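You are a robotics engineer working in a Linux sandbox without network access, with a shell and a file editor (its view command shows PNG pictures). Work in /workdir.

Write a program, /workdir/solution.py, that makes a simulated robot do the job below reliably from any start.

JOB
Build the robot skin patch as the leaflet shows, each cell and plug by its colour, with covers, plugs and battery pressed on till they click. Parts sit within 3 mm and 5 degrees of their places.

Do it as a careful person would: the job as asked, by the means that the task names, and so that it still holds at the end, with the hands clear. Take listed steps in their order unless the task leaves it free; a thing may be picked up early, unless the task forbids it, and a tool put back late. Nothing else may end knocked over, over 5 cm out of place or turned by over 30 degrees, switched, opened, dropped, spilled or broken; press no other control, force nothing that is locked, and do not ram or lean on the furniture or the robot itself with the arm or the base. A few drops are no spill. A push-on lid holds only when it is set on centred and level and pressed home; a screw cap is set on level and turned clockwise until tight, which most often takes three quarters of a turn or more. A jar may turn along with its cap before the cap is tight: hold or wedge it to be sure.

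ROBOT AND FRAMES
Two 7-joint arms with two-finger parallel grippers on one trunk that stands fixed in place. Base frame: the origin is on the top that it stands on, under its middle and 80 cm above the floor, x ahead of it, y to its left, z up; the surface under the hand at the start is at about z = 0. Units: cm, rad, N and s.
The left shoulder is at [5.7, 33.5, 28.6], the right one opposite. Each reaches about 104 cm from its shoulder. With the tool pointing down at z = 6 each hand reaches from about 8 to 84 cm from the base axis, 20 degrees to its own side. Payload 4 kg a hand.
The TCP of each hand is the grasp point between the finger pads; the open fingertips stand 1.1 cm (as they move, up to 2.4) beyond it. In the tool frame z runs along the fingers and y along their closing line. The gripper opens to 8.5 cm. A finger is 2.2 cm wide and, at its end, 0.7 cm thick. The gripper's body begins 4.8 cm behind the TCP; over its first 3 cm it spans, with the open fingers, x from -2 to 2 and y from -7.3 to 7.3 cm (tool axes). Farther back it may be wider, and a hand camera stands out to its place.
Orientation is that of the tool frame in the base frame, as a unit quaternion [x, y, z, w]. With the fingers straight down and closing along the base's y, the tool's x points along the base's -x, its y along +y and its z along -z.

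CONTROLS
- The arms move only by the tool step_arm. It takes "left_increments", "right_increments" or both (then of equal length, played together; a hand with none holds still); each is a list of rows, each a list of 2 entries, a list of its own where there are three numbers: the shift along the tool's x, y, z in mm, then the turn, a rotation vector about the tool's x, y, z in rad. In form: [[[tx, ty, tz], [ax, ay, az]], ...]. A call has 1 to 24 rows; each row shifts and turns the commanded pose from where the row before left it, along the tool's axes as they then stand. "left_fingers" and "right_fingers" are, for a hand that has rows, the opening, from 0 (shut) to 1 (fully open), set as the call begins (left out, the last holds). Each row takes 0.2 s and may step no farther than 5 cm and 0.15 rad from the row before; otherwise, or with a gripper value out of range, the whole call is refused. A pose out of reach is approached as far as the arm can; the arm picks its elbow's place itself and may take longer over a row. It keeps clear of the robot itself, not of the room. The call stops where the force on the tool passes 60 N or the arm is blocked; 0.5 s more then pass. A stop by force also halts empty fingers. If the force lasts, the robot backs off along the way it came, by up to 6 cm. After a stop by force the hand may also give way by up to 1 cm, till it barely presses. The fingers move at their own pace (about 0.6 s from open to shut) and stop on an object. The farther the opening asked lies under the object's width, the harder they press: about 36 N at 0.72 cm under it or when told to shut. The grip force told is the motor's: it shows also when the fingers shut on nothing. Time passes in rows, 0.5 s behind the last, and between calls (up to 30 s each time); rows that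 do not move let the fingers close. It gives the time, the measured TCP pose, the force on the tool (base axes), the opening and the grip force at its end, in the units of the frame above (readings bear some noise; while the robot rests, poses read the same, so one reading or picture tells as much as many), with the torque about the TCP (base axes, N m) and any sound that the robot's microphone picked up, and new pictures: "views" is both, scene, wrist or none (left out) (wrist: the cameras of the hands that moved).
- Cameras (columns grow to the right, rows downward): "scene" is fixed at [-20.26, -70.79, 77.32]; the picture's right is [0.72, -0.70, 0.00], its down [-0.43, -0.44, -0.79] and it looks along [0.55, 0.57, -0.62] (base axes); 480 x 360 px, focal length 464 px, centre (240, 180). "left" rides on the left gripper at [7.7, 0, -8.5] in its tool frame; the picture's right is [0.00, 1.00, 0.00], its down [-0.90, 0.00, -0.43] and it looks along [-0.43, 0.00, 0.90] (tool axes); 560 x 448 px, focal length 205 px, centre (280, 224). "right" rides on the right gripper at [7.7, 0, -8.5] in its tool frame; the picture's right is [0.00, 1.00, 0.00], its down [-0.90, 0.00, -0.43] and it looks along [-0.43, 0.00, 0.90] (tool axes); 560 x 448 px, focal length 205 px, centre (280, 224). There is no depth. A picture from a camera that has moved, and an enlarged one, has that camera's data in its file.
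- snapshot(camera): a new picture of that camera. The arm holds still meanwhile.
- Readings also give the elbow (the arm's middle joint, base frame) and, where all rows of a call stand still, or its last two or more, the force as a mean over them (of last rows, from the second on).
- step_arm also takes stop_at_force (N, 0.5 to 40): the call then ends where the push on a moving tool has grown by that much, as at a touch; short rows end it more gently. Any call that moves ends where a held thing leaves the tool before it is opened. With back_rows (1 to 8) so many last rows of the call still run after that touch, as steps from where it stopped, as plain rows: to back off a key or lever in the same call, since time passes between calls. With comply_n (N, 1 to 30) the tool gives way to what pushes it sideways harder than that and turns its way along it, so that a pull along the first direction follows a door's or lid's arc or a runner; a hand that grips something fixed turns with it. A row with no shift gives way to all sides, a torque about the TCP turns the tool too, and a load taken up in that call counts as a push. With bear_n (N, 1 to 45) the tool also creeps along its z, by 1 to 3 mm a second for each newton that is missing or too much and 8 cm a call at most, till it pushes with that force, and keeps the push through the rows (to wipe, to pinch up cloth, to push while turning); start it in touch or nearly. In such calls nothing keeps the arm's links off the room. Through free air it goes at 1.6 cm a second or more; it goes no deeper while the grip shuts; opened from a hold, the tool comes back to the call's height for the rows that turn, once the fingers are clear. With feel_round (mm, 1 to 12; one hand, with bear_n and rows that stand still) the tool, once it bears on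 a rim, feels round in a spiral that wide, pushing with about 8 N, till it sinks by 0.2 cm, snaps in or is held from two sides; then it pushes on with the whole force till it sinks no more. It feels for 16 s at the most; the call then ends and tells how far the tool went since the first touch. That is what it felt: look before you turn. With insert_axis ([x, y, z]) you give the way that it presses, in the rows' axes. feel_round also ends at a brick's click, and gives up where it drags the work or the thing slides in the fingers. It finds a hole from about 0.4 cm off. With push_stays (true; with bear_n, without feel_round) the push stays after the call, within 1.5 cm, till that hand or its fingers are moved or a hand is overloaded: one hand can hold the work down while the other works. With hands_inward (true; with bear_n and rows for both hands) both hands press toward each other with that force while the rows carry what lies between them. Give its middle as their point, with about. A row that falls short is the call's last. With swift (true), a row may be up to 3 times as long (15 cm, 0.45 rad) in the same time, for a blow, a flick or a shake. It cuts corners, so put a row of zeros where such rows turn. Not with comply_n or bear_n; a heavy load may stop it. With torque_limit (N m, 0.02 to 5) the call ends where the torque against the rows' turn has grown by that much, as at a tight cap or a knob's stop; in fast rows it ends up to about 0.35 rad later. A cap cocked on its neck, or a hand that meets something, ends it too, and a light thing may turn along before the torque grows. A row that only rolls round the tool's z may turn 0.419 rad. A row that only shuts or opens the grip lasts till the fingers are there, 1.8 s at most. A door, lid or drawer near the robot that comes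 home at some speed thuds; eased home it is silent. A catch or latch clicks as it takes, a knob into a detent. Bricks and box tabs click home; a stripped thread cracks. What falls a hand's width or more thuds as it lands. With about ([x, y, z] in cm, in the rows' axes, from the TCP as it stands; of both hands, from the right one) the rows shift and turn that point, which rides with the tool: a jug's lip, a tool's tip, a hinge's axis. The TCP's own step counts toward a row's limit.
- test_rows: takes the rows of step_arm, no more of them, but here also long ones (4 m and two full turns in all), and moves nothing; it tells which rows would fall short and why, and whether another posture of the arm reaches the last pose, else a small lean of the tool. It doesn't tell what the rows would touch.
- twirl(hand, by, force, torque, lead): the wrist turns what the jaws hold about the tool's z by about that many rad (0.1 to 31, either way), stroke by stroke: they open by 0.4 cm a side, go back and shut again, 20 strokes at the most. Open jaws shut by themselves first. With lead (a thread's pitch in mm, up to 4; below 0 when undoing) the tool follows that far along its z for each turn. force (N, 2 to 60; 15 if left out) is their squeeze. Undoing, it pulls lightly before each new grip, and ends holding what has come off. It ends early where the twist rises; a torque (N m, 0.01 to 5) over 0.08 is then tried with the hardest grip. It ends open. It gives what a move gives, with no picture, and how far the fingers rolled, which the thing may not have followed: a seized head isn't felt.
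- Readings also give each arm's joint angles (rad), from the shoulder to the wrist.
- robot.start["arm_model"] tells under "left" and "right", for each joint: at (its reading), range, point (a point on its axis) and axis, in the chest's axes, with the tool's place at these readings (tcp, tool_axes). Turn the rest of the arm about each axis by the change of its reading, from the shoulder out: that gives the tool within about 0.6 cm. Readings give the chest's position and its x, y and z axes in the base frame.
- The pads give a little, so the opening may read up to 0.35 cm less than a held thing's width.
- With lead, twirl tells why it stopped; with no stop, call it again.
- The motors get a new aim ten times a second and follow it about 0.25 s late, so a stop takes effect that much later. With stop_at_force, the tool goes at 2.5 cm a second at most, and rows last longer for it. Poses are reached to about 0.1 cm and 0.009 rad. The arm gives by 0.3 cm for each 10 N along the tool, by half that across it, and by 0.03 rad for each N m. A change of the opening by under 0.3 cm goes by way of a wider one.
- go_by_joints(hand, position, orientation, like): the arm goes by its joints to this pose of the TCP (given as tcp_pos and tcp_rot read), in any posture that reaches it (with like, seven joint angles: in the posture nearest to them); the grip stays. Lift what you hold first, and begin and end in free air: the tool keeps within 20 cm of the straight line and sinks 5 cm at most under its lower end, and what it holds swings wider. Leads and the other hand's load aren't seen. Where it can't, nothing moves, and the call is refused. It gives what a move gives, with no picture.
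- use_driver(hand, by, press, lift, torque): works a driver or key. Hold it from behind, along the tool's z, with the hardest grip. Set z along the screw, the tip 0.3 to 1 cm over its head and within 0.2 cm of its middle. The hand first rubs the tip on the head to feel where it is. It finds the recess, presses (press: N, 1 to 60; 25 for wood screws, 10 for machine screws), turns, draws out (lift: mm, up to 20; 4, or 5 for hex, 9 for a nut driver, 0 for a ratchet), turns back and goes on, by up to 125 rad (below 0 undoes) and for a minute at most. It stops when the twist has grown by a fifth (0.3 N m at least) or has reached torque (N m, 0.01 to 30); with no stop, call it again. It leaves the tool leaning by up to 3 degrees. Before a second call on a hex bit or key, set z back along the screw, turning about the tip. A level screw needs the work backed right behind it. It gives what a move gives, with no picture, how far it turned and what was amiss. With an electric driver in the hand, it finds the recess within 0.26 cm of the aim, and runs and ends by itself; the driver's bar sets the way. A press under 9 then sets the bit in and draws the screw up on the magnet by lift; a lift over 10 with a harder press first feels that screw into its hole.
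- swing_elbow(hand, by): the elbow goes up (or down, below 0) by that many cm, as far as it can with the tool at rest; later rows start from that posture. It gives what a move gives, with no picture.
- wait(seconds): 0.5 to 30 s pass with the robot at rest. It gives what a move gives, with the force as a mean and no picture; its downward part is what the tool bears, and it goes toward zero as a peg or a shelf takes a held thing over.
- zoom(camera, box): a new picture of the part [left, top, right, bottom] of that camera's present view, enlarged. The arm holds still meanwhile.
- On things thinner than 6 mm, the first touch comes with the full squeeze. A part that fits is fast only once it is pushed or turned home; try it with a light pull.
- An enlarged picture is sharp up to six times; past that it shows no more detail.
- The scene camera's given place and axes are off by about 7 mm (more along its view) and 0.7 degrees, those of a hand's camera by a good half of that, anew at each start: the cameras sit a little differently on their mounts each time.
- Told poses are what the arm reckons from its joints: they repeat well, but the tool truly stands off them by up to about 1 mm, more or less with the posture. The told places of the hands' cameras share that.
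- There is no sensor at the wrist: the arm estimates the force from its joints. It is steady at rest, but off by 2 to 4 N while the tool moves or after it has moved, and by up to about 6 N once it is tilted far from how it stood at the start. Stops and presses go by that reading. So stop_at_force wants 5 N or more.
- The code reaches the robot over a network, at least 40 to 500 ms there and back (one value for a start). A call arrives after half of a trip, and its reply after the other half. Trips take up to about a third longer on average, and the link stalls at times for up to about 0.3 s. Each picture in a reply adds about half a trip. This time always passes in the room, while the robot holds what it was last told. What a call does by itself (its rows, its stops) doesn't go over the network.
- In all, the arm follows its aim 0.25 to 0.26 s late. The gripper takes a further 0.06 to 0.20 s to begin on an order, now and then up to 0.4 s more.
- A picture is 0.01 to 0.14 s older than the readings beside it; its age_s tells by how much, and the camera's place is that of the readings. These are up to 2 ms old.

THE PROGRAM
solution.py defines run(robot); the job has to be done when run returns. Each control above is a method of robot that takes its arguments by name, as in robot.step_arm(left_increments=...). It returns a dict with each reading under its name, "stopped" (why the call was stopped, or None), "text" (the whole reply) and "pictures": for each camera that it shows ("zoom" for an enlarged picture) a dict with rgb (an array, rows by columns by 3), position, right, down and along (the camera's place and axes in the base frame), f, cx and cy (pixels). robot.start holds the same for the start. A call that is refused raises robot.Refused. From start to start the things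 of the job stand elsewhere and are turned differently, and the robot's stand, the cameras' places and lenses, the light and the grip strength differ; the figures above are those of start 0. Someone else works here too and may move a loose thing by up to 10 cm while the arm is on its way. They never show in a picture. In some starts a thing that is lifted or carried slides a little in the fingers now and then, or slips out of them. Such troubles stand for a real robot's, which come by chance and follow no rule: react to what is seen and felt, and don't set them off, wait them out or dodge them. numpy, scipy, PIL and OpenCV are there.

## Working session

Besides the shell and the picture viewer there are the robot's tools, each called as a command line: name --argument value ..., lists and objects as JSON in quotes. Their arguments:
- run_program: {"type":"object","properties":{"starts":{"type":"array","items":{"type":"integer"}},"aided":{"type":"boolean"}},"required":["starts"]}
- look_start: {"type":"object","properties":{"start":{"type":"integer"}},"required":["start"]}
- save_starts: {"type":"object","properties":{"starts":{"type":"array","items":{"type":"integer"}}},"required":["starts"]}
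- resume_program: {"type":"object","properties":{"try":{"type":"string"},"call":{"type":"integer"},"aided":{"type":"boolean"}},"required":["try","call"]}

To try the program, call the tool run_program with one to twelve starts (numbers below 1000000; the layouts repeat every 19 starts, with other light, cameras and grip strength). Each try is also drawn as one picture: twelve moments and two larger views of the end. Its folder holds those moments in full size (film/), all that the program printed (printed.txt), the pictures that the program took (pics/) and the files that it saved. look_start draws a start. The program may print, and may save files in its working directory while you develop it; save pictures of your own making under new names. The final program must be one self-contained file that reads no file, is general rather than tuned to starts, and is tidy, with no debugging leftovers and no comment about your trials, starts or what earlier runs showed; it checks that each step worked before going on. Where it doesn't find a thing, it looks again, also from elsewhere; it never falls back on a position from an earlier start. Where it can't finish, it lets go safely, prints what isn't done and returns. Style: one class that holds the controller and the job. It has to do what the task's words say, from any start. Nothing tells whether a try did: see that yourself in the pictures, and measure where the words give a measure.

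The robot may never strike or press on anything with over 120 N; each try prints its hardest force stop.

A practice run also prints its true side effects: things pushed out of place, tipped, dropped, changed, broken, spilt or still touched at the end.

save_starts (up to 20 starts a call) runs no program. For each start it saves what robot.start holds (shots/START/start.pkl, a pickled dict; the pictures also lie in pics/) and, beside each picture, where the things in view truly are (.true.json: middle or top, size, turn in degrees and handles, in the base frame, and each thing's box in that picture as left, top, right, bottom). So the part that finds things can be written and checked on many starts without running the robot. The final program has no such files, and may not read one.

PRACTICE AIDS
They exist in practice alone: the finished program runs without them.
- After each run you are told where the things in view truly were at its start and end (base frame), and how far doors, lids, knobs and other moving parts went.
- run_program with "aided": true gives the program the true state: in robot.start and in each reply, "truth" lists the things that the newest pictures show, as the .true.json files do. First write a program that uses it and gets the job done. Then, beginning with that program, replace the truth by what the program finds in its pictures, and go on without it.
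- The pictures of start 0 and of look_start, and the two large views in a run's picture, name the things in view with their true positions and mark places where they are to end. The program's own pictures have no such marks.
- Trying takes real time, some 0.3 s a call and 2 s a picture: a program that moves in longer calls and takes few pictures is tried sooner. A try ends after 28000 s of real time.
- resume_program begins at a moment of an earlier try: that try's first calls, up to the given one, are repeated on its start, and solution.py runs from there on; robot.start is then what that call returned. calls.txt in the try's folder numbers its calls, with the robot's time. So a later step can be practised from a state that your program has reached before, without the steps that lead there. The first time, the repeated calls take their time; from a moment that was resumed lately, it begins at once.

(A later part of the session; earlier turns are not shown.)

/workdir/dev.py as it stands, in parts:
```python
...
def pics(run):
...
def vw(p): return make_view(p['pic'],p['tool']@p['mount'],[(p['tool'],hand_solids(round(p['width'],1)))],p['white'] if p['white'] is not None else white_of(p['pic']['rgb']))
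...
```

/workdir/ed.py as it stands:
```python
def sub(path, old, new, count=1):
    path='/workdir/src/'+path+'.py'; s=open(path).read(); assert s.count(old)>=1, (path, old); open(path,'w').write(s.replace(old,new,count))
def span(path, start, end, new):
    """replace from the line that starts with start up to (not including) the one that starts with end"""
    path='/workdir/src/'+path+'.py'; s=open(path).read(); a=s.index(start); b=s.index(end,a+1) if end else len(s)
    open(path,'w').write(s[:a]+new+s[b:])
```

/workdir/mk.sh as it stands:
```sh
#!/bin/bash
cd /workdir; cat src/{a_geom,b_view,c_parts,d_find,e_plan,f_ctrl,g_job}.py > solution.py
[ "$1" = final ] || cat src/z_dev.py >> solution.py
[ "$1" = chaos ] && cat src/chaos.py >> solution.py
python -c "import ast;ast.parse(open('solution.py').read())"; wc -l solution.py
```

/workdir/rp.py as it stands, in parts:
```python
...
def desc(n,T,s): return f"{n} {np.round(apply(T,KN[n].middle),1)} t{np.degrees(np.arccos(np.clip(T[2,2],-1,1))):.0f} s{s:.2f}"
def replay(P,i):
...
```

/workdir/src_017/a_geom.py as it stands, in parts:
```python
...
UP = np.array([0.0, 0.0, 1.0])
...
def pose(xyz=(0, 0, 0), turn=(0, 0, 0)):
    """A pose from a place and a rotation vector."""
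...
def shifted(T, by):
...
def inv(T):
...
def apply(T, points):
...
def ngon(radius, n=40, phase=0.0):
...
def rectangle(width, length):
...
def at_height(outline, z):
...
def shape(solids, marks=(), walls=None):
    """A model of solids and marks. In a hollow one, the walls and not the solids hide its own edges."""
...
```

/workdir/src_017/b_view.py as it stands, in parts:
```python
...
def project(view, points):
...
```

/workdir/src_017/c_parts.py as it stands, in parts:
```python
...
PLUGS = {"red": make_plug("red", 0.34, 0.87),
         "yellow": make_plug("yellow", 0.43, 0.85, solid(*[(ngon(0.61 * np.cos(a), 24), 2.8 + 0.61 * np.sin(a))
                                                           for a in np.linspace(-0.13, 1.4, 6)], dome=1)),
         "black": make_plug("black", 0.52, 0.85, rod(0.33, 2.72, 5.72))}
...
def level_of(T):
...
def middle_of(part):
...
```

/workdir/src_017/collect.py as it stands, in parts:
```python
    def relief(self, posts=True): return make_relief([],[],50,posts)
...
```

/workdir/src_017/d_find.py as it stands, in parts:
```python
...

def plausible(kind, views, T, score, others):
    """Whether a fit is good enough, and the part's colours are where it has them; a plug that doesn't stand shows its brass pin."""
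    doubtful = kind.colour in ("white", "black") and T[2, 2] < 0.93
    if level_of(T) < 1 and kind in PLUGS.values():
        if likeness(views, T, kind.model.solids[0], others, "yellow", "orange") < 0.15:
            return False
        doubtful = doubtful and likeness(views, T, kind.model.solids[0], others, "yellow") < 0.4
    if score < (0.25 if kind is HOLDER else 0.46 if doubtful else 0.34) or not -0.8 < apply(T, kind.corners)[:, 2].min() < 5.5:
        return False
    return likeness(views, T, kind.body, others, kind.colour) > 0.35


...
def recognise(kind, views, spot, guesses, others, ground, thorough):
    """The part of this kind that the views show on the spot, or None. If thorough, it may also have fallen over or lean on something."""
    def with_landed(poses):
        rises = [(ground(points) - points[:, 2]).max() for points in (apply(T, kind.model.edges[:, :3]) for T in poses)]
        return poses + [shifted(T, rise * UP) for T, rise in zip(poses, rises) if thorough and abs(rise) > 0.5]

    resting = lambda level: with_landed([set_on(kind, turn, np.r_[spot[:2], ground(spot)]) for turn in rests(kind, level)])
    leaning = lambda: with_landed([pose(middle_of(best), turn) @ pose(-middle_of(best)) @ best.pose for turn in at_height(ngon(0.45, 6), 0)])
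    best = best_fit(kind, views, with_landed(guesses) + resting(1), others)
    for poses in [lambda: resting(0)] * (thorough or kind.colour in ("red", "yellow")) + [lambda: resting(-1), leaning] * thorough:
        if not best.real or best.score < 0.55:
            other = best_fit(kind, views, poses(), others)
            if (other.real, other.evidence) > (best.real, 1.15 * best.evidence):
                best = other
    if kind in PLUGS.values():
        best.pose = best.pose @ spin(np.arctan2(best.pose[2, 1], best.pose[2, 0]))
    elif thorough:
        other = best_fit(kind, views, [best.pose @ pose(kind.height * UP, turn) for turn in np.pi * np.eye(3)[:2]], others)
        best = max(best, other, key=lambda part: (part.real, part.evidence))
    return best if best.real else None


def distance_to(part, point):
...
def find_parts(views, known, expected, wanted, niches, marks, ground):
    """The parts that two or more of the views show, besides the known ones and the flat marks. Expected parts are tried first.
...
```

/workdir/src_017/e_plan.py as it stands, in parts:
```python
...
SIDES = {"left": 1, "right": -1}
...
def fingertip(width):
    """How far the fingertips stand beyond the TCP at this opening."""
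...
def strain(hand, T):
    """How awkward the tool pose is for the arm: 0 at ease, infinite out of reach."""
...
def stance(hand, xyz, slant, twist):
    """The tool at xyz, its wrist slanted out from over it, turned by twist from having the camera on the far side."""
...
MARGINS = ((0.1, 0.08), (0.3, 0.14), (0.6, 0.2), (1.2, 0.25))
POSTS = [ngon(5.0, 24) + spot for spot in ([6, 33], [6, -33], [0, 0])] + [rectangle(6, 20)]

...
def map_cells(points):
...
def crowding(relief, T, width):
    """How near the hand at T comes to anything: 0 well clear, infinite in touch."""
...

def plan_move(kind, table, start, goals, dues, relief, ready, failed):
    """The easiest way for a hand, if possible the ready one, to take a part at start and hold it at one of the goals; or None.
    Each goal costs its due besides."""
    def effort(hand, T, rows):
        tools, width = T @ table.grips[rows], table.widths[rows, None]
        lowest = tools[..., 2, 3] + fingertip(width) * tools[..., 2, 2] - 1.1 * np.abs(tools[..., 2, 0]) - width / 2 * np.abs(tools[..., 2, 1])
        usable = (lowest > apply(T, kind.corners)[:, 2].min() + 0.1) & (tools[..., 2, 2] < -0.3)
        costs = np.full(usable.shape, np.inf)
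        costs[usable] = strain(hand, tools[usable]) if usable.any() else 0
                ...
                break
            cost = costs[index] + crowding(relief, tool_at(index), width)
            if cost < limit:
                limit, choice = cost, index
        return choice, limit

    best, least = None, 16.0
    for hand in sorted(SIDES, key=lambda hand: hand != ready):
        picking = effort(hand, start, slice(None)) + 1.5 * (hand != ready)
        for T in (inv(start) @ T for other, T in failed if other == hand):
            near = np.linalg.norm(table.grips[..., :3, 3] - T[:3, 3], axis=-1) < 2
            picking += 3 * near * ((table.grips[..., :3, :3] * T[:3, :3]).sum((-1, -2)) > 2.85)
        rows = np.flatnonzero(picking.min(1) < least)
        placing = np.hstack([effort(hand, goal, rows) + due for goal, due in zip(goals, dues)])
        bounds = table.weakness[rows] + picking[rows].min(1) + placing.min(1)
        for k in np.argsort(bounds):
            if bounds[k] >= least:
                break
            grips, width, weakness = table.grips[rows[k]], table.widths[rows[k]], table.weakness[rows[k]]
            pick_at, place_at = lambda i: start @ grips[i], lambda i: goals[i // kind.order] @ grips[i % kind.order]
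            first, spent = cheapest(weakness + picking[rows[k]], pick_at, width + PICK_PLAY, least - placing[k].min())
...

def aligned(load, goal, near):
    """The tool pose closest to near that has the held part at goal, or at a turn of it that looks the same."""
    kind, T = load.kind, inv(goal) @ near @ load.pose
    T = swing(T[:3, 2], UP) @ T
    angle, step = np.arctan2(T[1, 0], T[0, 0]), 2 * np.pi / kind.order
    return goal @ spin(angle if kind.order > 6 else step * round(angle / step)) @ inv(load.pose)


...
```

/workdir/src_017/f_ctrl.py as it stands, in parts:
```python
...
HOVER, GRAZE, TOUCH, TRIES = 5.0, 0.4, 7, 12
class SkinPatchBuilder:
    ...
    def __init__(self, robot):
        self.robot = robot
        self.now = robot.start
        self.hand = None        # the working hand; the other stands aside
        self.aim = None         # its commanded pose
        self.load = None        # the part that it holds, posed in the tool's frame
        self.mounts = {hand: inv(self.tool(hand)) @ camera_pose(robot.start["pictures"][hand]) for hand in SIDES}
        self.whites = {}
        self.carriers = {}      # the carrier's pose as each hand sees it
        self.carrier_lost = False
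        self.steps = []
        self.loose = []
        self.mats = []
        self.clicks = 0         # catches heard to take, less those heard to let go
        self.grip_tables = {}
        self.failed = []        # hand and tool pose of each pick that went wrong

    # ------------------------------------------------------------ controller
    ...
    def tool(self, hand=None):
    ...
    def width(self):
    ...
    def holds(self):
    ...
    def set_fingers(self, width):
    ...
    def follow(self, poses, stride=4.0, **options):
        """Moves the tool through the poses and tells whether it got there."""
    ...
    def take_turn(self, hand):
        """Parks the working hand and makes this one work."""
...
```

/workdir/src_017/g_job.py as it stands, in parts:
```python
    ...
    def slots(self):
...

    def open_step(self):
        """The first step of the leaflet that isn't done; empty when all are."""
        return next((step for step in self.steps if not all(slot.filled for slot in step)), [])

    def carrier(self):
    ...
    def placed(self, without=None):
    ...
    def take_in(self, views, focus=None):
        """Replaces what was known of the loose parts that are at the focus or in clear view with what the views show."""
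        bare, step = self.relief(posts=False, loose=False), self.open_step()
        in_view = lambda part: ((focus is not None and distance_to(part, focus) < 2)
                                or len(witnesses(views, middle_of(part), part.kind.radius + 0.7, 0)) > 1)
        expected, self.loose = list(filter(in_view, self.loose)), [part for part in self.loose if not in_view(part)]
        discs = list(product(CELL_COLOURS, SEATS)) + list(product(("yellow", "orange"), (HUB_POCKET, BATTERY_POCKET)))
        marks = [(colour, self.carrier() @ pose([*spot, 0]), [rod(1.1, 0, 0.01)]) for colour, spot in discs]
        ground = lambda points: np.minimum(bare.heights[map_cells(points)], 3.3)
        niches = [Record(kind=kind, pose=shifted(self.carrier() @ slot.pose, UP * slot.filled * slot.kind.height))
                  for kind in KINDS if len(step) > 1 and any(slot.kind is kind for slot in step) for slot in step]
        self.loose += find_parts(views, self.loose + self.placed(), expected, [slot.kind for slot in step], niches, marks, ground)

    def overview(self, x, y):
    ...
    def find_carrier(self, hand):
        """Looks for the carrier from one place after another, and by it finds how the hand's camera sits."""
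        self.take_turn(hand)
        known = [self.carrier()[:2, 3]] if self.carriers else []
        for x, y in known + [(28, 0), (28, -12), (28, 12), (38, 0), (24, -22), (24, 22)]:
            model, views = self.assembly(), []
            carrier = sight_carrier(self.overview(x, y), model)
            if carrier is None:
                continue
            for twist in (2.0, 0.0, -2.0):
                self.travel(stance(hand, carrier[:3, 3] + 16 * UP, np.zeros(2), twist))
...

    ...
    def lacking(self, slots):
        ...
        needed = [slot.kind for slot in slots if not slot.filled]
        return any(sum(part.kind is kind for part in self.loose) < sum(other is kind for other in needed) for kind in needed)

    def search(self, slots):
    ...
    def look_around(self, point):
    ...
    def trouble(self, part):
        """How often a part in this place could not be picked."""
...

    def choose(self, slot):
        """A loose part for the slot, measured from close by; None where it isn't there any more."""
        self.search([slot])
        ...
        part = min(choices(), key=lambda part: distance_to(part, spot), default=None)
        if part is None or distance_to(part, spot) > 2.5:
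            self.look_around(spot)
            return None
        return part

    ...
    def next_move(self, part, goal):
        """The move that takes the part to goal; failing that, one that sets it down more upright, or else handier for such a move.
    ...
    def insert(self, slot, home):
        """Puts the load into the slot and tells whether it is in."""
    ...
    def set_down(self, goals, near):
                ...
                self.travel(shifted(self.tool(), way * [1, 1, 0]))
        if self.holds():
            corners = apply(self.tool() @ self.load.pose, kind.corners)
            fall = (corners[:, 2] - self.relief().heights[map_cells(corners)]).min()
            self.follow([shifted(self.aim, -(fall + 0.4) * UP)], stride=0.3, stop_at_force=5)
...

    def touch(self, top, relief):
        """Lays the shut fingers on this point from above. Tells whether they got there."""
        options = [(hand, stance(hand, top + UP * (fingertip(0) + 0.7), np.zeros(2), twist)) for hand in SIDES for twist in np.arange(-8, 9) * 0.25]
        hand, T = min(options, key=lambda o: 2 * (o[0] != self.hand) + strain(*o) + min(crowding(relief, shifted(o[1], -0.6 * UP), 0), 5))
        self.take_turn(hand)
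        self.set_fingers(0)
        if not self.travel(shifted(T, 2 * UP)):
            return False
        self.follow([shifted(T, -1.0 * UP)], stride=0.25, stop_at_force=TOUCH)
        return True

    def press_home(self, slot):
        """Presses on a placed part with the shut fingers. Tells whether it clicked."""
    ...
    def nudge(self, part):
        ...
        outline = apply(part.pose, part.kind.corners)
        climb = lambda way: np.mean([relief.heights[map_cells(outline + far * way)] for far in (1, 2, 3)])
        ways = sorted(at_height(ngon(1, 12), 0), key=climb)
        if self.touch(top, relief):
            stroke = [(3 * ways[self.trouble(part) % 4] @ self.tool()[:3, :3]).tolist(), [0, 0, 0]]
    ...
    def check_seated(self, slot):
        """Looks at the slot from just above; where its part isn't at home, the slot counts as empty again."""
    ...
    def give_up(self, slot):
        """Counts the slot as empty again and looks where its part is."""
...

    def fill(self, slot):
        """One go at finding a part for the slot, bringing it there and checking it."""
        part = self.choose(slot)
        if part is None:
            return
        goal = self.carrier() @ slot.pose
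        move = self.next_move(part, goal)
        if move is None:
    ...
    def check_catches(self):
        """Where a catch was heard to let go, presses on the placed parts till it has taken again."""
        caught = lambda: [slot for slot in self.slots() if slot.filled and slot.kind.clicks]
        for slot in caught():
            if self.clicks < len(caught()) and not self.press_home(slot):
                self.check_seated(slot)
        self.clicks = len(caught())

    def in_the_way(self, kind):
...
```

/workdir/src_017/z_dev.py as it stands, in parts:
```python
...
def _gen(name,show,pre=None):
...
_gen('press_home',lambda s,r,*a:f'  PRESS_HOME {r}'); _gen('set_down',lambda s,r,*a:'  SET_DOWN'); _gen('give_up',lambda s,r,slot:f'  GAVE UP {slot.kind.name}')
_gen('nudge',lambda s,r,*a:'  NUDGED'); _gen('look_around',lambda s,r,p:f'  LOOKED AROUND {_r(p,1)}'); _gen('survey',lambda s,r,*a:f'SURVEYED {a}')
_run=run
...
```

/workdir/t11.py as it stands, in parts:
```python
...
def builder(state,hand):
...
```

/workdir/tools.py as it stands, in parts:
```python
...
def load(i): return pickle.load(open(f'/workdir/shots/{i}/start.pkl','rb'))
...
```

```bash
cd /workdir && grep -h -B1 "TRAVEL FAILED" runs/01[3-7]*/log.txt | grep -o " w[-0-9.]*" | sort | uniq -c | sort -k1 -n -r | head -30; grep -n "snap" runs/017_start50/log.txt | tail -4 | cut -c1-200; sed -n 1162,1200p runs/017_start50/log.txt | cut -c1-260
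```

```text
    132  w0.0
     15  w8.51
      1  w3.91
      1  w3.04
      1  w0.67
656:    c415 r t644.4 6 [26.1, 1.61, 4.79] F[-0.4, -5.0, 12.8] w4.17 {'bear_n': 14}  ['heard: snap']
1045:    c718 l t1240.2 6 [31.7, -7.93, 5.85] F[-0.1, 3.6, 14.4] w1.68 {'bear_n': 14}  ['heard: snap']
1247:    c853 l t1483.7 9 [34.51, -7.8, 8.29] F[-0.7, 2.1, 1.4] w1.68 {'sf': 14} stop stopped in row 9 (left hand): touch ['heard: snap']
1254:    c859 l t1494.8 6 [34.61, -7.65, 5.84] F[1.5, 2.3, 2.5] w1.68 {'bear_n': 14, 'feel_round': 3} STOP stopped in row 6 (left hand): it sank and bears again, or is held from two sides ['heard: sna
== black plug [9.2, 6.0] c796
    c797 l t1373.5 22 [25.85, 54.07, 25.86] F[-0.6, 0.6, -3.2] w2.6   
    c798 r t1376.4 10 [48.0, -46.59, 10.31] F[0.3, -0.5, -0.3] w4.56   
    c799 zoom #250  
    c800 r t1378.0 4 [45.1, -53.3, 10.36] F[1.3, -1.5, -0.9] w4.56   
    c801 zoom #251  
  seen 
    c802 r t1397.5 7 [45.99, -41.02, 21.54] F[2.9, -2.0, 1.5] w4.56   
    c803 zoom #252  
    c804 r t1399.7 7 [39.75, -55.81, 21.53] F[0.5, -3.1, -0.9] w4.56   
    c805 zoom #253  
  seen black plug [49.6, -49.9, 1.5] t4 s0.35; black plug [48.9, -41.4, 1.3] t4 s0.37
  LOOKED AROUND [48.4, -50.7, 1.4]
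END black plug False try 2 cpu 292 real 2087
== black plug [9.2, 6.0] c805
    c806 r t1406.0 9 [47.66, -37.48, 10.24] F[0.5, -2.7, 0.3] w4.56   
    c807 zoom #254  
    c808 r t1407.5 4 [46.24, -44.61, 10.23] F[1.5, -1.4, 0.1] w4.56   
    c809 zoom #255  
  seen 
    c810 r t1412.7 7 [48.45, -33.23, 21.51] F[2.7, -3.7, -1.2] w4.56   
    c811 zoom #256  
    c812 r t1414.6 6 [45.43, -48.97, 21.51] F[2.4, -2.0, -2.5] w4.56   
    c813 zoom #257  
  seen black plug [49.5, -57.1, 1.9] t14 s0.36; black plug [49.3, -52.3, 2.0] t9 s0.42; black plug [48.6, -44.1, 1.9] t10 s0.38; black plug [48.6, -50.1, 1.5] t10 s0.36; black plug [48.9, -42.6, 2.0] t14 s0.34
  LOOKED AROUND [48.9, -41.4, 1.3]
END black plug False try 3 cpu 300 real 2108
== yellow plug [9.2, 2.6] c813
    c814 r t1421.8 8 [25.96, -54.02, 25.95] F[2.2, -2.1, 0.1] w4.56   
    c815 l t1424.9 12 [32.5, 24.9, 10.42] F[1.0, 0.5, -0.1] w2.6   
    c816 zoom #258  
    c817 l t1426.5 4 [29.52, 18.47, 10.51] F[0.6, 1.6, -2.2] w2.6   
    c818 zoom #259  
  seen yellow plug [32.9, 20.8, 1.5] t88 s0.63
  plan left 3.6 w1.7 pick [34.35, 19.94, 3.41] tilt 34.5 yaw -30.4 place [35.06, -7.9, 5.7] tilt 54.0 yaw -151.0 level 0>1
    c819 l t1428.4 1 [29.49, 18.44, 10.5] F[-0.6, 0.3, -0.3] w2.6 {'fingers': np.float64(0.31)}  
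    c820 l t1430.5 7 [34.32, 19.97, 7.97] F[-0.7, 1.6, -1.8] w2.6   
    c821 zoom #260  
  fit pick s0.67 d[0.03, -0.02, 0.02] r[0.2, 0.4, 0.1]
```

```bash
cd /workdir && sed -n 1200,1262p runs/017_start50/log.txt | cut -c1-260; cat runs/017_start50/printed.txt | tail -20; ls runs/017_start50
```

```text
  fit pick s0.67 d[0.03, -0.02, 0.02] r[0.2, 0.4, 0.1]
    c822 l t1431.6 2 [34.44, 19.91, 7.39] F[-0.1, 0.1, -1.4] w2.6   
    c823 l t1434.0 9 [34.44, 19.86, 3.39] F[-0.1, -1.3, 0.7] w2.6 {'sf': 7}  
    c824 l t1435.1 1 [34.44, 19.85, 3.39] F[-0.9, -0.5, 0.2] w1.68 {'fingers': 0.0}  
    c825 l t1436.3 3 [34.48, 19.86, 5.37] F[-0.3, 3.2, -2.4] w1.68   
    c826 l t1439.6 13 [34.74, 4.64, 8.28] F[0.3, 3.6, -1.0] w1.68   
    c827 l t1442.0 9 [34.73, 4.7, 8.36] F[-1.3, 2.0, -0.5] w1.68   
  CHAOS yellow plug at [33.5, 2.8, 7.2] tilt 38 oncarrier [-2.2, 1.3]
    c828 l t1443.0 1 [34.71, 4.58, 8.36] F[0.4, 1.4, -0.9] w3.16 {'fingers': np.float64(0.38)}  
    c829 l t1445.4 9 [34.81, 4.6, 11.36] F[-0.1, 1.4, -1.7] w3.16   
    c830 l t1446.5 1 [34.8, 4.61, 11.35] F[-0.7, 1.4, -2.1] w0.0 {'fingers': 0.0}  
  TRAVEL FAILED [35.06, -7.9, 10.7] tilt 54.0 yaw -151.0 [0.1, 1.0, -0.7, 1.5, 0.1, 1.3, 0.9]
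  CARRY NONE
    c831 l t1447.8 1 [34.8, 4.61, 11.35] F[-0.8, 0.8, -2.4] w2.6 {'fingers': np.float64(0.31)}  
    c832 l t1449.2 4 [36.62, 4.24, 13.99] F[-0.6, 0.6, -2.6] w2.6   
    c833 l t1452.3 12 [37.68, 11.77, 21.5] F[-0.2, 2.0, -1.8] w2.6   
    c834 zoom #261  
    c835 l t1454.5 7 [26.1, 0.66, 21.43] F[2.0, 1.5, -1.7] w2.6   
    c836 zoom #262  
  seen yellow plug [33.3, 2.9, 4.1] t78 s0.61
  LOOKED AROUND [33.3, 4.7, 9.3]
  SET_DOWN
END yellow plug False try 4 cpu 308 real 2147
== yellow plug [9.2, 2.6] c836
    c837 l t1461.8 6 [34.68, 6.78, 13.05] F[-0.2, -0.2, -2.4] w2.6   
    c838 zoom #263  
    c839 l t1463.4 4 [29.32, 1.93, 13.06] F[0.9, -0.1, -2.7] w2.6   
    c840 zoom #264  
  seen yellow plug [33.3, 2.9, 4.0] t79 s0.53
  plan left 3.2 w1.7 pick [31.94, 3.2, 6.13] tilt 16.0 yaw -12.9 place [34.77, -7.51, 5.65] tilt 63.0 yaw 44.0 level 0>1
    c841 l t1466.7 1 [29.34, 1.95, 13.06] F[0.2, 0.0, -2.6] w2.6 {'fingers': np.float64(0.31)}  
    c842 l t1469.0 8 [31.89, 3.24, 10.6] F[1.2, -0.1, -1.1] w2.6   
    c843 zoom #265  
  fit pick s0.66 d[-0.03, -0.03, -0.0] r[-0.0, -0.2, 0.2]
    c844 l t1470.0 2 [31.94, 3.17, 10.08] F[0.7, -0.2, -2.4] w2.6   
    c845 l t1472.4 9 [31.93, 3.18, 6.08] F[0.0, 0.1, -3.0] w2.6 {'sf': 7}  
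    c846 l t1473.6 1 [31.93, 3.18, 6.08] F[-0.4, 0.4, -2.0] w1.68 {'fingers': 0.0}  
    c847 l t1474.8 3 [31.88, 3.18, 8.14] F[0.2, -0.4, -2.6] w1.68   
    c848 l t1479.5 20 [34.84, -7.49, 10.67] F[-0.4, 3.0, -2.8] w1.68   
    c849 zoom #266  
  fit measure_grip s0.59 d[0.33, 0.36, -0.07] r[2.1, -0.5, 0.0]
    c850 l t1480.7 2 [34.52, -7.75, 10.67] F[0.7, 3.1, -0.7] w1.68   
    c851 zoom #267  
  fit measure_grip s0.60 d[-0.01, -0.0, 0.0] r[-0.0, 0.1, 0.0]
    c852 zoom #268  
  fit measure_slot s0.64 d[-0.01, -0.01, 0.03] r[-0.2, -0.0, 0.0]
  fit measure_slot s0.65 d[0.01, -0.0, 0.01] r[-0.0, 0.0, 0.2]
    c853 l t1483.7 9 [34.51, -7.8, 8.29] F[-0.7, 2.1, 1.4] w1.68 {'sf': 14} stop stopped in row 9 (left hand): touch ['heard: snap']
    c854 zoom #269  
  fit measure_grip s0.60 d[0.02, 0.02, -0.01] r[0.1, 0.0, 0.0]
    c855 l t1485.1 4 [34.43, -7.79, 7.09] F[0.8, 2.7, -1.7] w1.68   
    c856 l t1486.8 7 [34.49, -7.77, 6.67] F[-0.5, 3.1, 1.8] w1.68 {'sf': 7} stop stopped in row 5 (left hand): touch 
    c857 l t1488.5 6 [34.51, -7.79, 6.62] F[-0.5, 6.5, 16.0] w1.68 {'bear_n': 14}  
    c858 l t1490.3 6 [34.49, -7.8, 6.61] F[-1.2, 6.8, 18.2] w1.68 {'bear_n': 19}  
    c859 l t1494.8 6 [34.61, -7.65, 5.84] F[1.5, 2.3, 2.5] w1.68 {'bear_n': 14, 'feel_round': 3} STOP stopped in row 6 (left hand): it sank and bears again, or is held from two sides ['heard: snap']
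  seat ok togo [0.15, 0.1, 0.08] clicks 10
    c860 l t1495.7 1 [34.55, -7.63, 5.85] F[-2.2, 3.4, 0.6] w2.13 {'fingers': np.float64(0.26)}  
    c861 l t1497.1 4 [34.54, -7.6, 9.14] F[0.7, 2.3, -1.6] w2.16   
END yellow plug True try 5 cpu 311 real 2220
== black plug [9.2, 6.0] c861
    c862 l t1502.4 23 [26.02, 53.99, 26.16] F[-0.4, 0.0, -2.9] w2.16   
    c863 r t1505.2 10 [48.97, -48.23, 11.03] F[-0.3, -1.8, -0.3] w4.56   
    c864 zoom #270  
Not done: black plug, battery
calls.txt
film
film.png
log.txt
pics
pics.pkl
printed.txt
solution.py
```

```bash
cd /workdir && cat > /tmp/e1.py <<'EOF'
import sys; sys.path.insert(0,'/workdir')
from ed import *
# closing line penalty
sub('e_plan', """            picking += 3 * near * ((table.grips[..., :3, :3] * T[:3, :3]).sum((-1, -2)) > 2.85)
""", """            alike = (table.grips[..., :3, :3] * T[:3, :3]).sum(-2)
            picking += 2 * near * (np.abs(alike[..., 1]) > 0.8) * (1 + (alike.sum(-1) > 2.85))
""")
# standing plugs off the mats
sub('d_find', """def plausible(kind, views, T, score, others):
    \"\"\"Whether a fit is good enough, and the part's colours are where it has them; a plug that doesn't stand shows its brass pin.\"\"\"
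    doubtful = kind.colour in ("white", "black") and T[2, 2] < 0.93
""", """def plausible(kind, views, T, score, others):
    \"\"\"Whether a fit is good enough, and the part's colours are where it has them; a plug that doesn't stand shows its brass pin.\"\"\"
    doubtful = kind.colour in ("white", "black") and T[2, 2] < 0.93
""")
sub('d_find', """    return best if best.real else None
""", """    unsupported = kind in PLUGS.values() and level_of(best.pose) == 1 and ground(best.pose[:3, 3]) == 0
    return best if best.real and (best.score > 0.46 or not unsupported) else None
""")
# troubled parts don't count
sub('g_job', """        self.loose += find_parts(views, self.loose + self.placed(), expected, [slot.kind for slot in step], niches, marks, ground)
""", """        wanted = [thing.kind for thing in step + list(filter(self.suspect, self.loose + expected))]
        self.loose += find_parts(views, self.loose + self.placed(), expected, wanted, niches, marks, ground)
""")
sub('g_job', """        return any(sum(part.kind is kind for part in self.loose) < sum(other is kind for other in needed) for kind in needed)
""", """        known = [part.kind for part in self.loose if not self.suspect(part)]
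        return any(sum(other is kind for other in known) < sum(other is kind for other in needed) for kind in needed)
""")
sub('g_job', """    def choose(self, slot):
""", """    def suspect(self, part):
        \"\"\"Whether this part has given so much trouble that it is time to look for another.\"\"\"
        return self.trouble(part) % 4 == 3

    def choose(self, slot):
""")
sub('g_job', """        if part is None or distance_to(part, spot) > 2.5:
            self.look_around(spot)
""", """        if part is None or distance_to(part, spot) > 2.5:
            self.failed.append((None, pose(spot)))
            self.look_around(spot)
""")
# lower what is still between the fingers
sub('g_job', """        if self.holds():
            corners = apply(self.tool() @ self.load.pose, kind.corners)
""", """        if self.width() > 0.3:
            corners = apply(self.tool() @ self.load.pose, kind.corners)
""")
# tilted touch
span('g_job', "    def touch(self, top, relief):", "        self.take_turn(hand)\n        self.set_fingers(0)", '''    def touch(self, top, relief):
        """Lays the shut fingers on this point from above, upright if they can be. Tells whether they got there."""
        options = [(hand, stance(hand, top + (0.7 + np.hypot(*slant)) * UP, slant, twist) @ pose(-fingertip(0) * UP))
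                   for hand, slant, twist in product(SIDES, [np.zeros(2), *ngon(0.4, 8), *ngon(0.65, 8)], np.arange(-8, 9) * 0.25)]
        cost = lambda hand, T: 2 * (hand != self.hand) + 9 * np.hypot(*T[:2, 2]) + strain(hand, T) + min(crowding(relief, shifted(T, -0.6 * UP), 0), 5)
        hand, T = min(options, key=lambda option: cost(*option))
''')
sub('g_job', """        self.follow([shifted(T, -1.0 * UP)], stride=0.25, stop_at_force=TOUCH)
        return True
""", """        self.follow([shifted(T, -1.2 * UP)], stride=0.25, stop_at_force=TOUCH)
        return True
""")
sub('g_job', """        climb = lambda way: np.mean([relief.heights[map_cells(outline + far * way)] for far in (1, 2, 3)])
        ways = sorted(at_height(ngon(1, 12), 0), key=climb)
""", """        climb = lambda way: np.mean([relief.heights[map_cells(outline + far * way)] for far in (1, 2, 3)])
        ways = sorted(at_height(ngon(1, 12), 0), key=lambda way: climb(way) + 0.01 * way[0] * (middle[0] - 30))
""")
sub('g_job', """    def fill(self, slot):
""", '''    def adopt(self, part):
        """Where the part has fallen into a slot with a catch, presses it home there. Tells whether it tried."""
        for slot in self.open_step():
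            off = inv(self.carrier() @ slot.pose) @ part.pose
            fallen_in = np.hypot(*off[:2, 3]) < 0.4 and off[2, 3] < part.kind.entry and off[2, 2] > 0.98
            if fallen_in and slot.kind is part.kind and slot.kind.clicks and not slot.filled and not self.trouble(part):
                self.loose = [other for other in self.loose if other is not part]
                slot.filled = True
                self.press_home(slot)
                if self.clicks < len(self.caught()):
                    self.failed.append((None, part.pose))
                    self.give_up(slot)
                return True
        return False

    def fill(self, slot):
''')
sub('g_job', """        if part is None:
            return
        goal = self.carrier() @ slot.pose
""", """        if part is None or self.adopt(part):
            return
        goal = self.carrier() @ slot.pose
""")
sub('g_job', """        caught = lambda: [slot for slot in self.slots() if slot.filled and slot.kind.clicks]
        for slot in caught():
            if self.clicks < len(caught()) and not self.press_home(slot):
                self.check_seated(slot)
        self.clicks = len(caught())
""", """        for slot in self.caught():
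            if self.clicks < len(self.caught()) and not self.press_home(slot):
                self.check_seated(slot)
        self.clicks = max(self.clicks, len(self.caught()))
""")
sub('g_job', """    def open_step(self):
""", """    def caught(self):
        return [slot for slot in self.slots() if slot.filled and slot.kind.clicks]

    def open_step(self):
""")
sub('f_ctrl', """        self.failed = []        # hand and tool pose of each pick that went wrong
""", """        self.failed = []        # hand and tool pose of each pick that went wrong, or no hand and the part's pose
""")
sub('z_dev', "_gen('nudge'", "_gen('adopt',lambda s,r,*a:'  ADOPT PRESS' if r else None); _gen('nudge'")
EOF
python /tmp/e1.py && ./mk.sh && cat t27.py t11.py
```

```text
1641 solution.py
from rp import *
for run,i,name in (('016_start37',204,'black plug'),('016_start41',148,'hub')):
    b,new,_=replay(pics(run),i); part=min([p for p in new if p.kind.name==name],key=lambda p:distance_to(p,b.carrier()[:3,3]))
    slot=[s for s in b.slots() if s.kind is part.kind and not s.filled][0]; goal=b.carrier()@slot.pose; out=[desc(name,part.pose,part.score)]
    for k in range(4):
        t=time.time(); m=b.next_move(part,goal)
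        if not m: out.append('NONE'); break
        out.append(f"{m.hand[0]} c{m.cost:.1f} w{m.width:.1f} tilts {np.degrees(np.arccos(-m.pick[2,2])):.0f}/{np.degrees(np.arccos(-m.place[2,2])):.0f} >{level_of(m.goal)} ({time.time()-t:.0f}s)")
        if m.goal is goal: break
        part.pose=m.goal
    print(run,' | '.join(out),flush=True)
import sys,time
from dev import *
exec(srcs('f_ctrl','g_job'))
def builder(state,hand):
    b=SkinPatchBuilder.__new__(SkinPatchBuilder); b.hand=hand; b.carriers={hand:state['carrier']}; b.mats=state['mats']; b.failed=[]; b.grip_tables={}
    S=[Record(kind=KN[n],pose=T,filled=f) for n,T,f in state['slots']]; b.steps=[S[:7],S[7:14],S[14:15],S[15:18],S[18:]]; b.loose=[Record(kind=KN[n],pose=T,score=s) for n,T,s in state['loose']]
    return b
if __name__=='__main__':
    P=pickle.load(open('runs/014_start9/pics.pkl','rb')); S=[p['state'] for p in P if 'state' in p]
    b=builder(S[5],'left'); rng=np.random.default_rng(int(sys.argv[1]))
    for name in sys.argv[2:]:
        k=KN[name]; slot=[s for s in b.slots() if s.kind is k][-1]; goal=b.carrier()@slot.pose
        for level in (1,0,-1):
            spot=free_spots(k,b.relief(),rng.uniform([18,-45],[40,45]))[0]; R=rests(k,level)
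            part=Record(kind=k,pose=set_on(k,spin(rng.uniform(0,7))@R[rng.integers(len(R))],spot),score=.5); out=[]
            for i in range(5):
                t=time.time(); m=b.next_move(part,goal)
                if not m: out.append(f'NONE({time.time()-t:.0f}s)'); break
                out.append(f"{m.hand[0]} c{m.cost:.1f} w{m.width} tilts {np.degrees(np.arccos(-m.pick[2,2])):.0f}/{np.degrees(np.arccos(-m.place[2,2])):.0f} >{level_of(m.goal)} ({time.time()-t:.0f}s)")
                if m.goal is goal: break
                part.pose=m.goal
            print(name,level,spot[:2],' | '.join(out),flush=True)
```

```bash
cd /workdir && cat > /tmp/e2.py <<'EOF'
import sys; sys.path.insert(0,'/workdir')
from ed import *
span('g_job', "    def touch(self, top, relief):", "        self.take_turn(hand)\n        self.set_fingers(0)", '''    def touch(self, top, relief):
        """Lays the shut fingers on this point from above. Tells whether they got there."""
        hand, T = plan_touch(top + 0.7 * UP, relief, self.hand)
''')
sub('g_job', "shifted(T, -1.2 * UP)], stride=0.25", "shifted(T, -1.0 * UP)], stride=0.25")
sub('e_plan', """def aligned(load, goal, near):
""", '''def plan_touch(point, relief, ready):
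    """A hand, if possible the ready one, and its pose, if possible upright, that has the shut fingertips' lowest edge at the point."""
    options = []
    for hand, slant, twist in product(SIDES, [np.zeros(2), *ngon(0.4, 8), *ngon(0.65, 8)], np.arange(-8, 9) * 0.25):
        T = stance(hand, point, slant, twist)
        T = T @ pose(-np.r_[np.clip(-5 * T[2, :2], [-1.1, -0.65], [1.1, 0.65]), fingertip(0)])
        cost = 2 * (hand != ready) + 9 * np.hypot(*slant) + strain(hand, T) + min(crowding(relief, shifted(T, -0.6 * UP), 0), 8)
        options.append((cost, hand, T))
    return min(options, key=lambda option: option[0])[1:]


def aligned(load, goal, near):
''')
EOF
python /tmp/e2.py && ./mk.sh && cat rp.py | head -40; grep -n "seen red\|NONE\|NUDG" runs/017_start51/log.txt | head -8 | cut -c1-160; grep -n -B1 "seen red plug \[11" runs/017_start51/log.txt | head -6 | cut -c1-100; grep -n -B1 "seen yellow" runs/017_start48/log.txt | tail -8 | cut -c1-200
```

```text
1649 solution.py
"""replay logged take_ins with the present code: python rp.py RUN[:i,j,..] ... ; prints differences to the logged result"""
from t11 import *
from multiprocessing import Pool
def desc(n,T,s): return f"{n} {np.round(apply(T,KN[n].middle),1)} t{np.degrees(np.arccos(np.clip(T[2,2],-1,1))):.0f} s{s:.2f}"
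def replay(P,i):
    st=P[i]['state']; b=builder({**st,'loose':[x for x in st['old'] if not(x[0]=='black plug' and x[2]<.45 and 'focus' not in st)]},P[i]['hand']); old=list(b.loose)
    views=[vw(p) for p in P[i-st['n']+1:i+1]]; focus=st.get('focus')
    if 'focus' not in st and st['n']==2: focus=on_level(views[0],np.array(views[0].tones.shape[1::-1])/2,1.5)
    b.take_in(views,focus)
    return b,[p for p in b.loose if not any(p is q for q in old)],views
def one(a):
    run,idx=a; P=pics(run); out=[]; tt=[]
    S=[i for i,p in enumerate(P) if 'state' in p]
    for i in (S[::idx] if isinstance(idx,int) else idx):
        t=time.process_time(); b,new,_=replay(P,i); tt.append(time.process_time()-t); st=P[i]['state']
        now=[(p.kind.name,p.pose,p.score) for p in b.loose]
        same=lambda a,c:a[0]==c[0] and np.linalg.norm(apply(a[1],KN[a[0]].middle)-apply(c[1],KN[a[0]].middle))<.6 and level_of(a[1])==level_of(c[1])
        plus=[desc(*a) for a in now if not any(same(a,c) for c in st['loose'])]; minus=[desc(*a) for a in st['loose'] if not any(same(a,c) for c in now) and not(a[0]=='black plug' and a[2]<.45)]
        if ALL: out.append(f"{run} {i} {tt[-1]:.0f}s "+'; '.join(desc(p.kind.name,p.pose,p.score) for p in new))
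        elif plus or minus: out.append(f"{run} {i} n{st['n']} +{plus} -{minus}")
    return '\n'.join(out+[f"{run} n={len(tt)} cpu {sum(tt):.0f} max {max(tt):.0f}"])
ALL='-a' in sys.argv
if __name__=='__main__':
    jobs=[]
    for a in sys.argv[1:]:
        if a=='-a': continue
        r,_,x=a.partition(':'); jobs.append((r,1 if not x else int(x[1:]) if x[0]=='/' else list(map(int,x.split(',')))))
    with Pool(2) as p:
        for o in p.imap(one,jobs): print(o,flush=True)
209:  CARRY NONE
686:  seen red plug [19.7, 35.9, 1.8] t0 s0.68; holder [23.8, 33.5, 1.0] t0 s0.35
702:  CARRY NONE
718:  seen red plug [11.3, 32.9, 0.8] t94 s0.51
719:  DETOUR NONE
730:  seen red plug [11.2, 32.9, 0.8] t91 s0.42
732:  NUDGED
739:  seen red plug [11.2, 32.9, 0.7] t93 s0.51
717-    c451 zoom #136  
718:  seen red plug [11.3, 32.9, 0.8] t94 s0.51
--
729-    c460 zoom #138  
730:  seen red plug [11.2, 32.9, 0.8] t91 s0.42
--
956-    c621 zoom #173  
957:  seen yellow plug [38.8, 6.7, 0.9] t91 s0.52
--
973-    c632 zoom #176  
974:  seen yellow plug [38.9, 6.8, 0.9] t90 s0.50
--
990-    c643 zoom #179  
991:  seen yellow plug [38.8, 6.8, 0.9] t92 s0.49
```

```bash
cd /workdir && cat > t28.py <<'EOF'
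from t11 import *
def show(T): return f"{np.round(T[:3,3],1)} tilt {np.degrees(np.arccos(-T[2,2])):.0f} y {np.round(T[:3,1],2)}"
for run,i,name in (('017_start51',136,'red plug'),('017_start48',173,'yellow plug')):
    P=pics(run); b=builder(P[i]['state'],P[i]['hand']); part=[p for p in b.loose if p.kind.name==name][-1]
    slot=[s for s in b.slots() if s.kind is part.kind and not s.filled][0]; goal=b.carrier()@slot.pose
    print(run,np.round(middle_of(part),1),np.round(part.pose[:3,2],2))
    for k in range(6):
        t=time.time(); m=b.next_move(part,goal)
        if not m:
            h,T=plan_touch(middle_of(part)+1.55*UP,b.relief(without=part),b.hand); print(' NONE; touch',h,show(T),strain(h,T),crowding(b.relief(without=part),T,0),f'{time.time()-t:.0f}s'); break
        print(f" {m.hand} c{m.cost:.1f} w{m.width:.1f} {show(m.pick)} >{level_of(m.goal)} {m.goal is goal} {time.time()-t:.0f}s"); b.failed.append((m.hand,m.pick))
EOF
OMP_NUM_THREADS=1 python t28.py
```

```text
017_start51 [11.3 32.9  0.8] [-1.   -0.   -0.07]
 NONE; touch left [12.  32.9  4.9] tilt 41 y [-0. -1.  0.] 1.1558077888429081 inf 2s
017_start48 [38.8  6.7  0.9] [ 0.24 -0.97 -0.02]
 right c7.3 w1.7 [39.3  4.9  2.7] tilt 46 y [0.97 0.24 0.  ] >1 True 0s
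 left c8.7 w1.7 [39.2  5.3  2.8] tilt 28 y [-0.97 -0.24  0.  ] >1 True 0s
 right c11.3 w1.7 [39.3  4.9  2.7] tilt 46 y [0.97 0.24 0.  ] >1 True 0s
 left c12.7 w1.7 [39.2  5.3  2.8] tilt 28 y [-0.97 -0.24  0.  ] >1 True 0s
 right c15.3 w1.7 [39.3  4.9  2.7] tilt 46 y [0.97 0.24 0.  ] >1 True 0s
 right c3.5 w1.7 [38.8  7.1  3.1] tilt 17 y [0.97 0.24 0.  ] >0 False 1s
```

```bash
cd /workdir && cat > /tmp/e3.py <<'EOF'
import sys; sys.path.insert(0,'/workdir')
from ed import *
span('e_plan', "        picking = effort(hand, start, slice(None))", "        rows = np.flatnonzero(picking.min(1) < least)", """        picking = effort(hand, start, slice(None)) + 1.5 * (hand != ready) + wariness(start @ table.grips, hand, failed)
""")
sub('e_plan', """def plan_move(kind,""", '''def wariness(tools, hand, failed):
    """What speaks against picking with these tool poses: failed picks that closed along the same line, the more so if quite the same."""
    in_line, same = np.zeros((2, *tools.shape[:-2]))
    for other, T in failed:
        if other:
            near = np.linalg.norm((tools - T)[..., :3, :] @ [0, 0, fingertip(0), 1], axis=-1) < 2
            alike = (tools[..., :3, :3] * T[:3, :3]).sum(-2)
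            in_line += near * (np.abs(alike[..., 1]) > 0.8)
            same += near * (alike.sum(-1) > 2.85) * (other == hand)
    return 1.5 * (in_line ** 2 + same)


def plan_move(kind,''')
EOF
python /tmp/e3.py; OMP_NUM_THREADS=1 python t28.py; cat > t29.py <<'EOF'
from t11 import *
P=pics('017_start51'); ims=[]
for i in (135,136):
    v=vw(P[i]); im=np.ascontiguousarray(v.tones.astype(np.uint8)[...,::-1])
    for r,c in ((4,(0,255,0)),(5,(0,0,255))):
        for p in project(v,at_height(ngon(r,60)+[6,33],0)): cv2.circle(im,tuple(int(x) for x in p),1,c,-1)
    ims.append(im)
cv2.imwrite('v.png',np.hstack(ims))
EOF
python t29.py
```

```text
017_start51 [11.3 32.9  0.8] [-1.   -0.   -0.07]
 NONE; touch left [12.  32.9  4.9] tilt 41 y [-0. -1.  0.] 1.1558077888429081 inf 3s
017_start48 [38.8  6.7  0.9] [ 0.24 -0.97 -0.02]
 right c7.3 w1.7 [39.3  4.9  2.7] tilt 46 y [0.97 0.24 0.  ] >1 True 0s
 left c10.2 w1.7 [39.2  5.3  2.8] tilt 28 y [-0.97 -0.24  0.  ] >1 True 0s
 right c14.8 w1.7 [39.3  4.9  2.7] tilt 46 y [0.97 0.24 0.  ] >1 True 0s
 right c6.4 w3.4 [38.7  6.8  2.7] tilt 15 y [ 0.24 -0.97 -0.02] >0 False 2s
 right c8.9 w3.4 [39.2  6.9  2.6] tilt 1 y [-0.24  0.97  0.02] >0 False 2s
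 right c13.9 w3.4 [38.7  6.8  2.7] tilt 15 y [ 0.24 -0.97 -0.02] >0 False 2s
```

View /workdir/v.png

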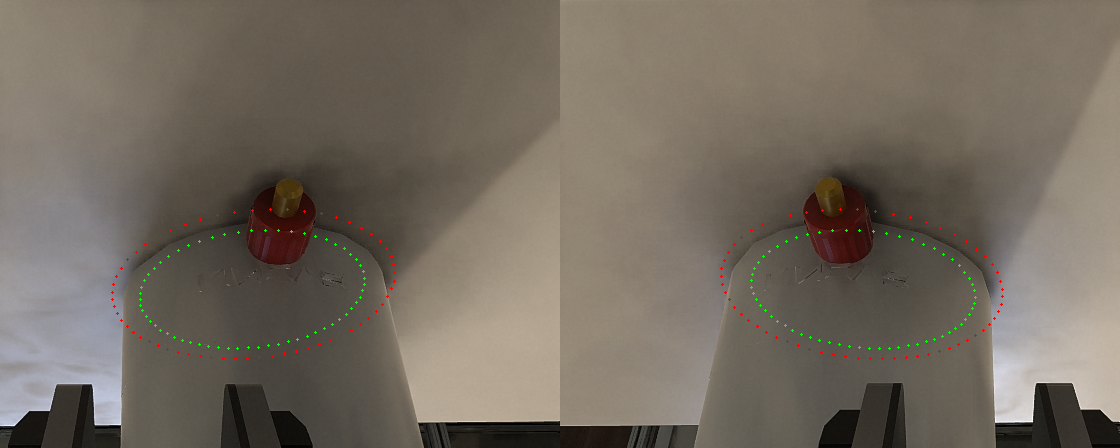

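```bash
cd /workdir && python - <<'EOF'
from ed import *
sub('e_plan', "POSTS = [ngon(5.0, 24) + spot for spot in ([6, 33], [6, -33], [0, 0])] + [rectangle(6, 20)]", "POSTS = [ngon(4.5, 24) + [6, 33], ngon(4.5, 24) + [6, -33], ngon(5.0, 24), rectangle(6, 20)]")
EOF
OMP_NUM_THREADS=1 python t28.py | head -4; OMP_NUM_THREADS=1 python rp.py -a 017_start50:249,253,257; cat src/collect.py | head -30; grep -n "resume" -r *.md *.txt 2>/dev/null | head
```

```text
017_start51 [11.3 32.9  0.8] [-1.   -0.   -0.07]
 left c7.0 w1.7 [12.9 32.9  2.7] tilt 41 y [ 0. -1.  0.] >0 False 1s
 left c10.0 w1.7 [12.9 32.9  2.7] tilt 41 y [ 0. -1.  0.] >0 False 1s
 left c15.5 w1.7 [12.9 32.9  2.7] tilt 41 y [ 0. -1.  0.] >0 False 2s
017_start50 249 4s 
017_start50 253 32s 
017_start50 257 28s 
017_start50 n=3 cpu 64 max 32

    def relief(self, posts=True): return make_relief([],[],50,posts)
def white_of(rgb): return np.ones(3)
import pickle
def run(robot):
    b=SkinPatchBuilder(robot); log=[]; f=open('log.txt','w')
    oc=b.call
    def call(control,**a):
        r=oc(control,**a)
        if control=='zoom': log.append(dict(hand=a['camera'],pic=r['pictures']['zoom'],width=b.width(a['camera']),tag=b.tag))
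        else: print(control,r['t'],r['stopped'],r['left_tcp_pos'],r['right_tcp_pos'],np.round(r['left_joint angles'],1),np.round(r['right_joint angles'],1),file=f)
        return r
    b.call=call
    b.unfold()
    for hand,side in SIDES.items():
        for y in (58,44,28,12,0):
            b.tag=y; print(b.travel(hand,tool_down([28,y*side,24],0)),file=f); b.picture(hand)
    b.take_turn('left')
    pickle.dump(dict(log=log,mounts=b.mounts),open('stations.pkl','wb')); f.close()
```

```bash
cd /workdir && cat > t30.py <<'EOF'
from rp import *
P=pics('017_start50'); P[249]['state']['old']=[x for x in P[249]['state']['old'] if x[0]!='black plug']
t=time.time(); b,new,_=replay(P,249); print([desc(p.kind.name,p.pose,p.score) for p in new],time.time()-t)
for p in new:
    for s in b.open_step():
        if s.kind is p.kind: print(np.round((inv(b.carrier()@s.pose)@p.pose)[:3],2))
EOF
OMP_NUM_THREADS=1 python t30.py; ./mk.sh chaos; python lint.py
```

```text
['black plug [36.9 -8.8  4.8] t1 s0.54'] 6.022379636764526
[[-0.56  0.83  0.01 -0.06]
 [-0.83 -0.56  0.01 -0.03]
 [ 0.01  0.    1.    0.92]]
1676 solution.py
undefined thorough in with_landed
undefined kind in with_landed
undefined ground in with_landed
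undefined taken in consider
undefined found in consider
undefined known in consider
undefined ground in consider
undefined views in consider
undefined marks in scan
undefined short in scan
undefined found in scan
undefined consider in scan
undefined known in scan
undefined ground in scan
undefined views in scan
undefined plans in scan
undefined spots in residuals
undefined unpack in residuals
undefined views in residuals
undefined sightings in residuals
undefined kind in effort
undefined table in effort
undefined relief in cheapest
unused None in rearrange
undefined self in advance
undefined goal in advance
undefined kind in advance
undefined relief in advance
undefined stopovers in advance
undefined spots in advance
never used run
long lines 2 lines 1591
```

```bash
cd /workdir && python - <<'EOF'
from ed import *
sub('g_job', "off[2, 3] < part.kind.entry and", "off[2, 3] < part.kind.entry + 0.3 and")
EOF
./mk.sh chaos
```

```text
1676 solution.py
```

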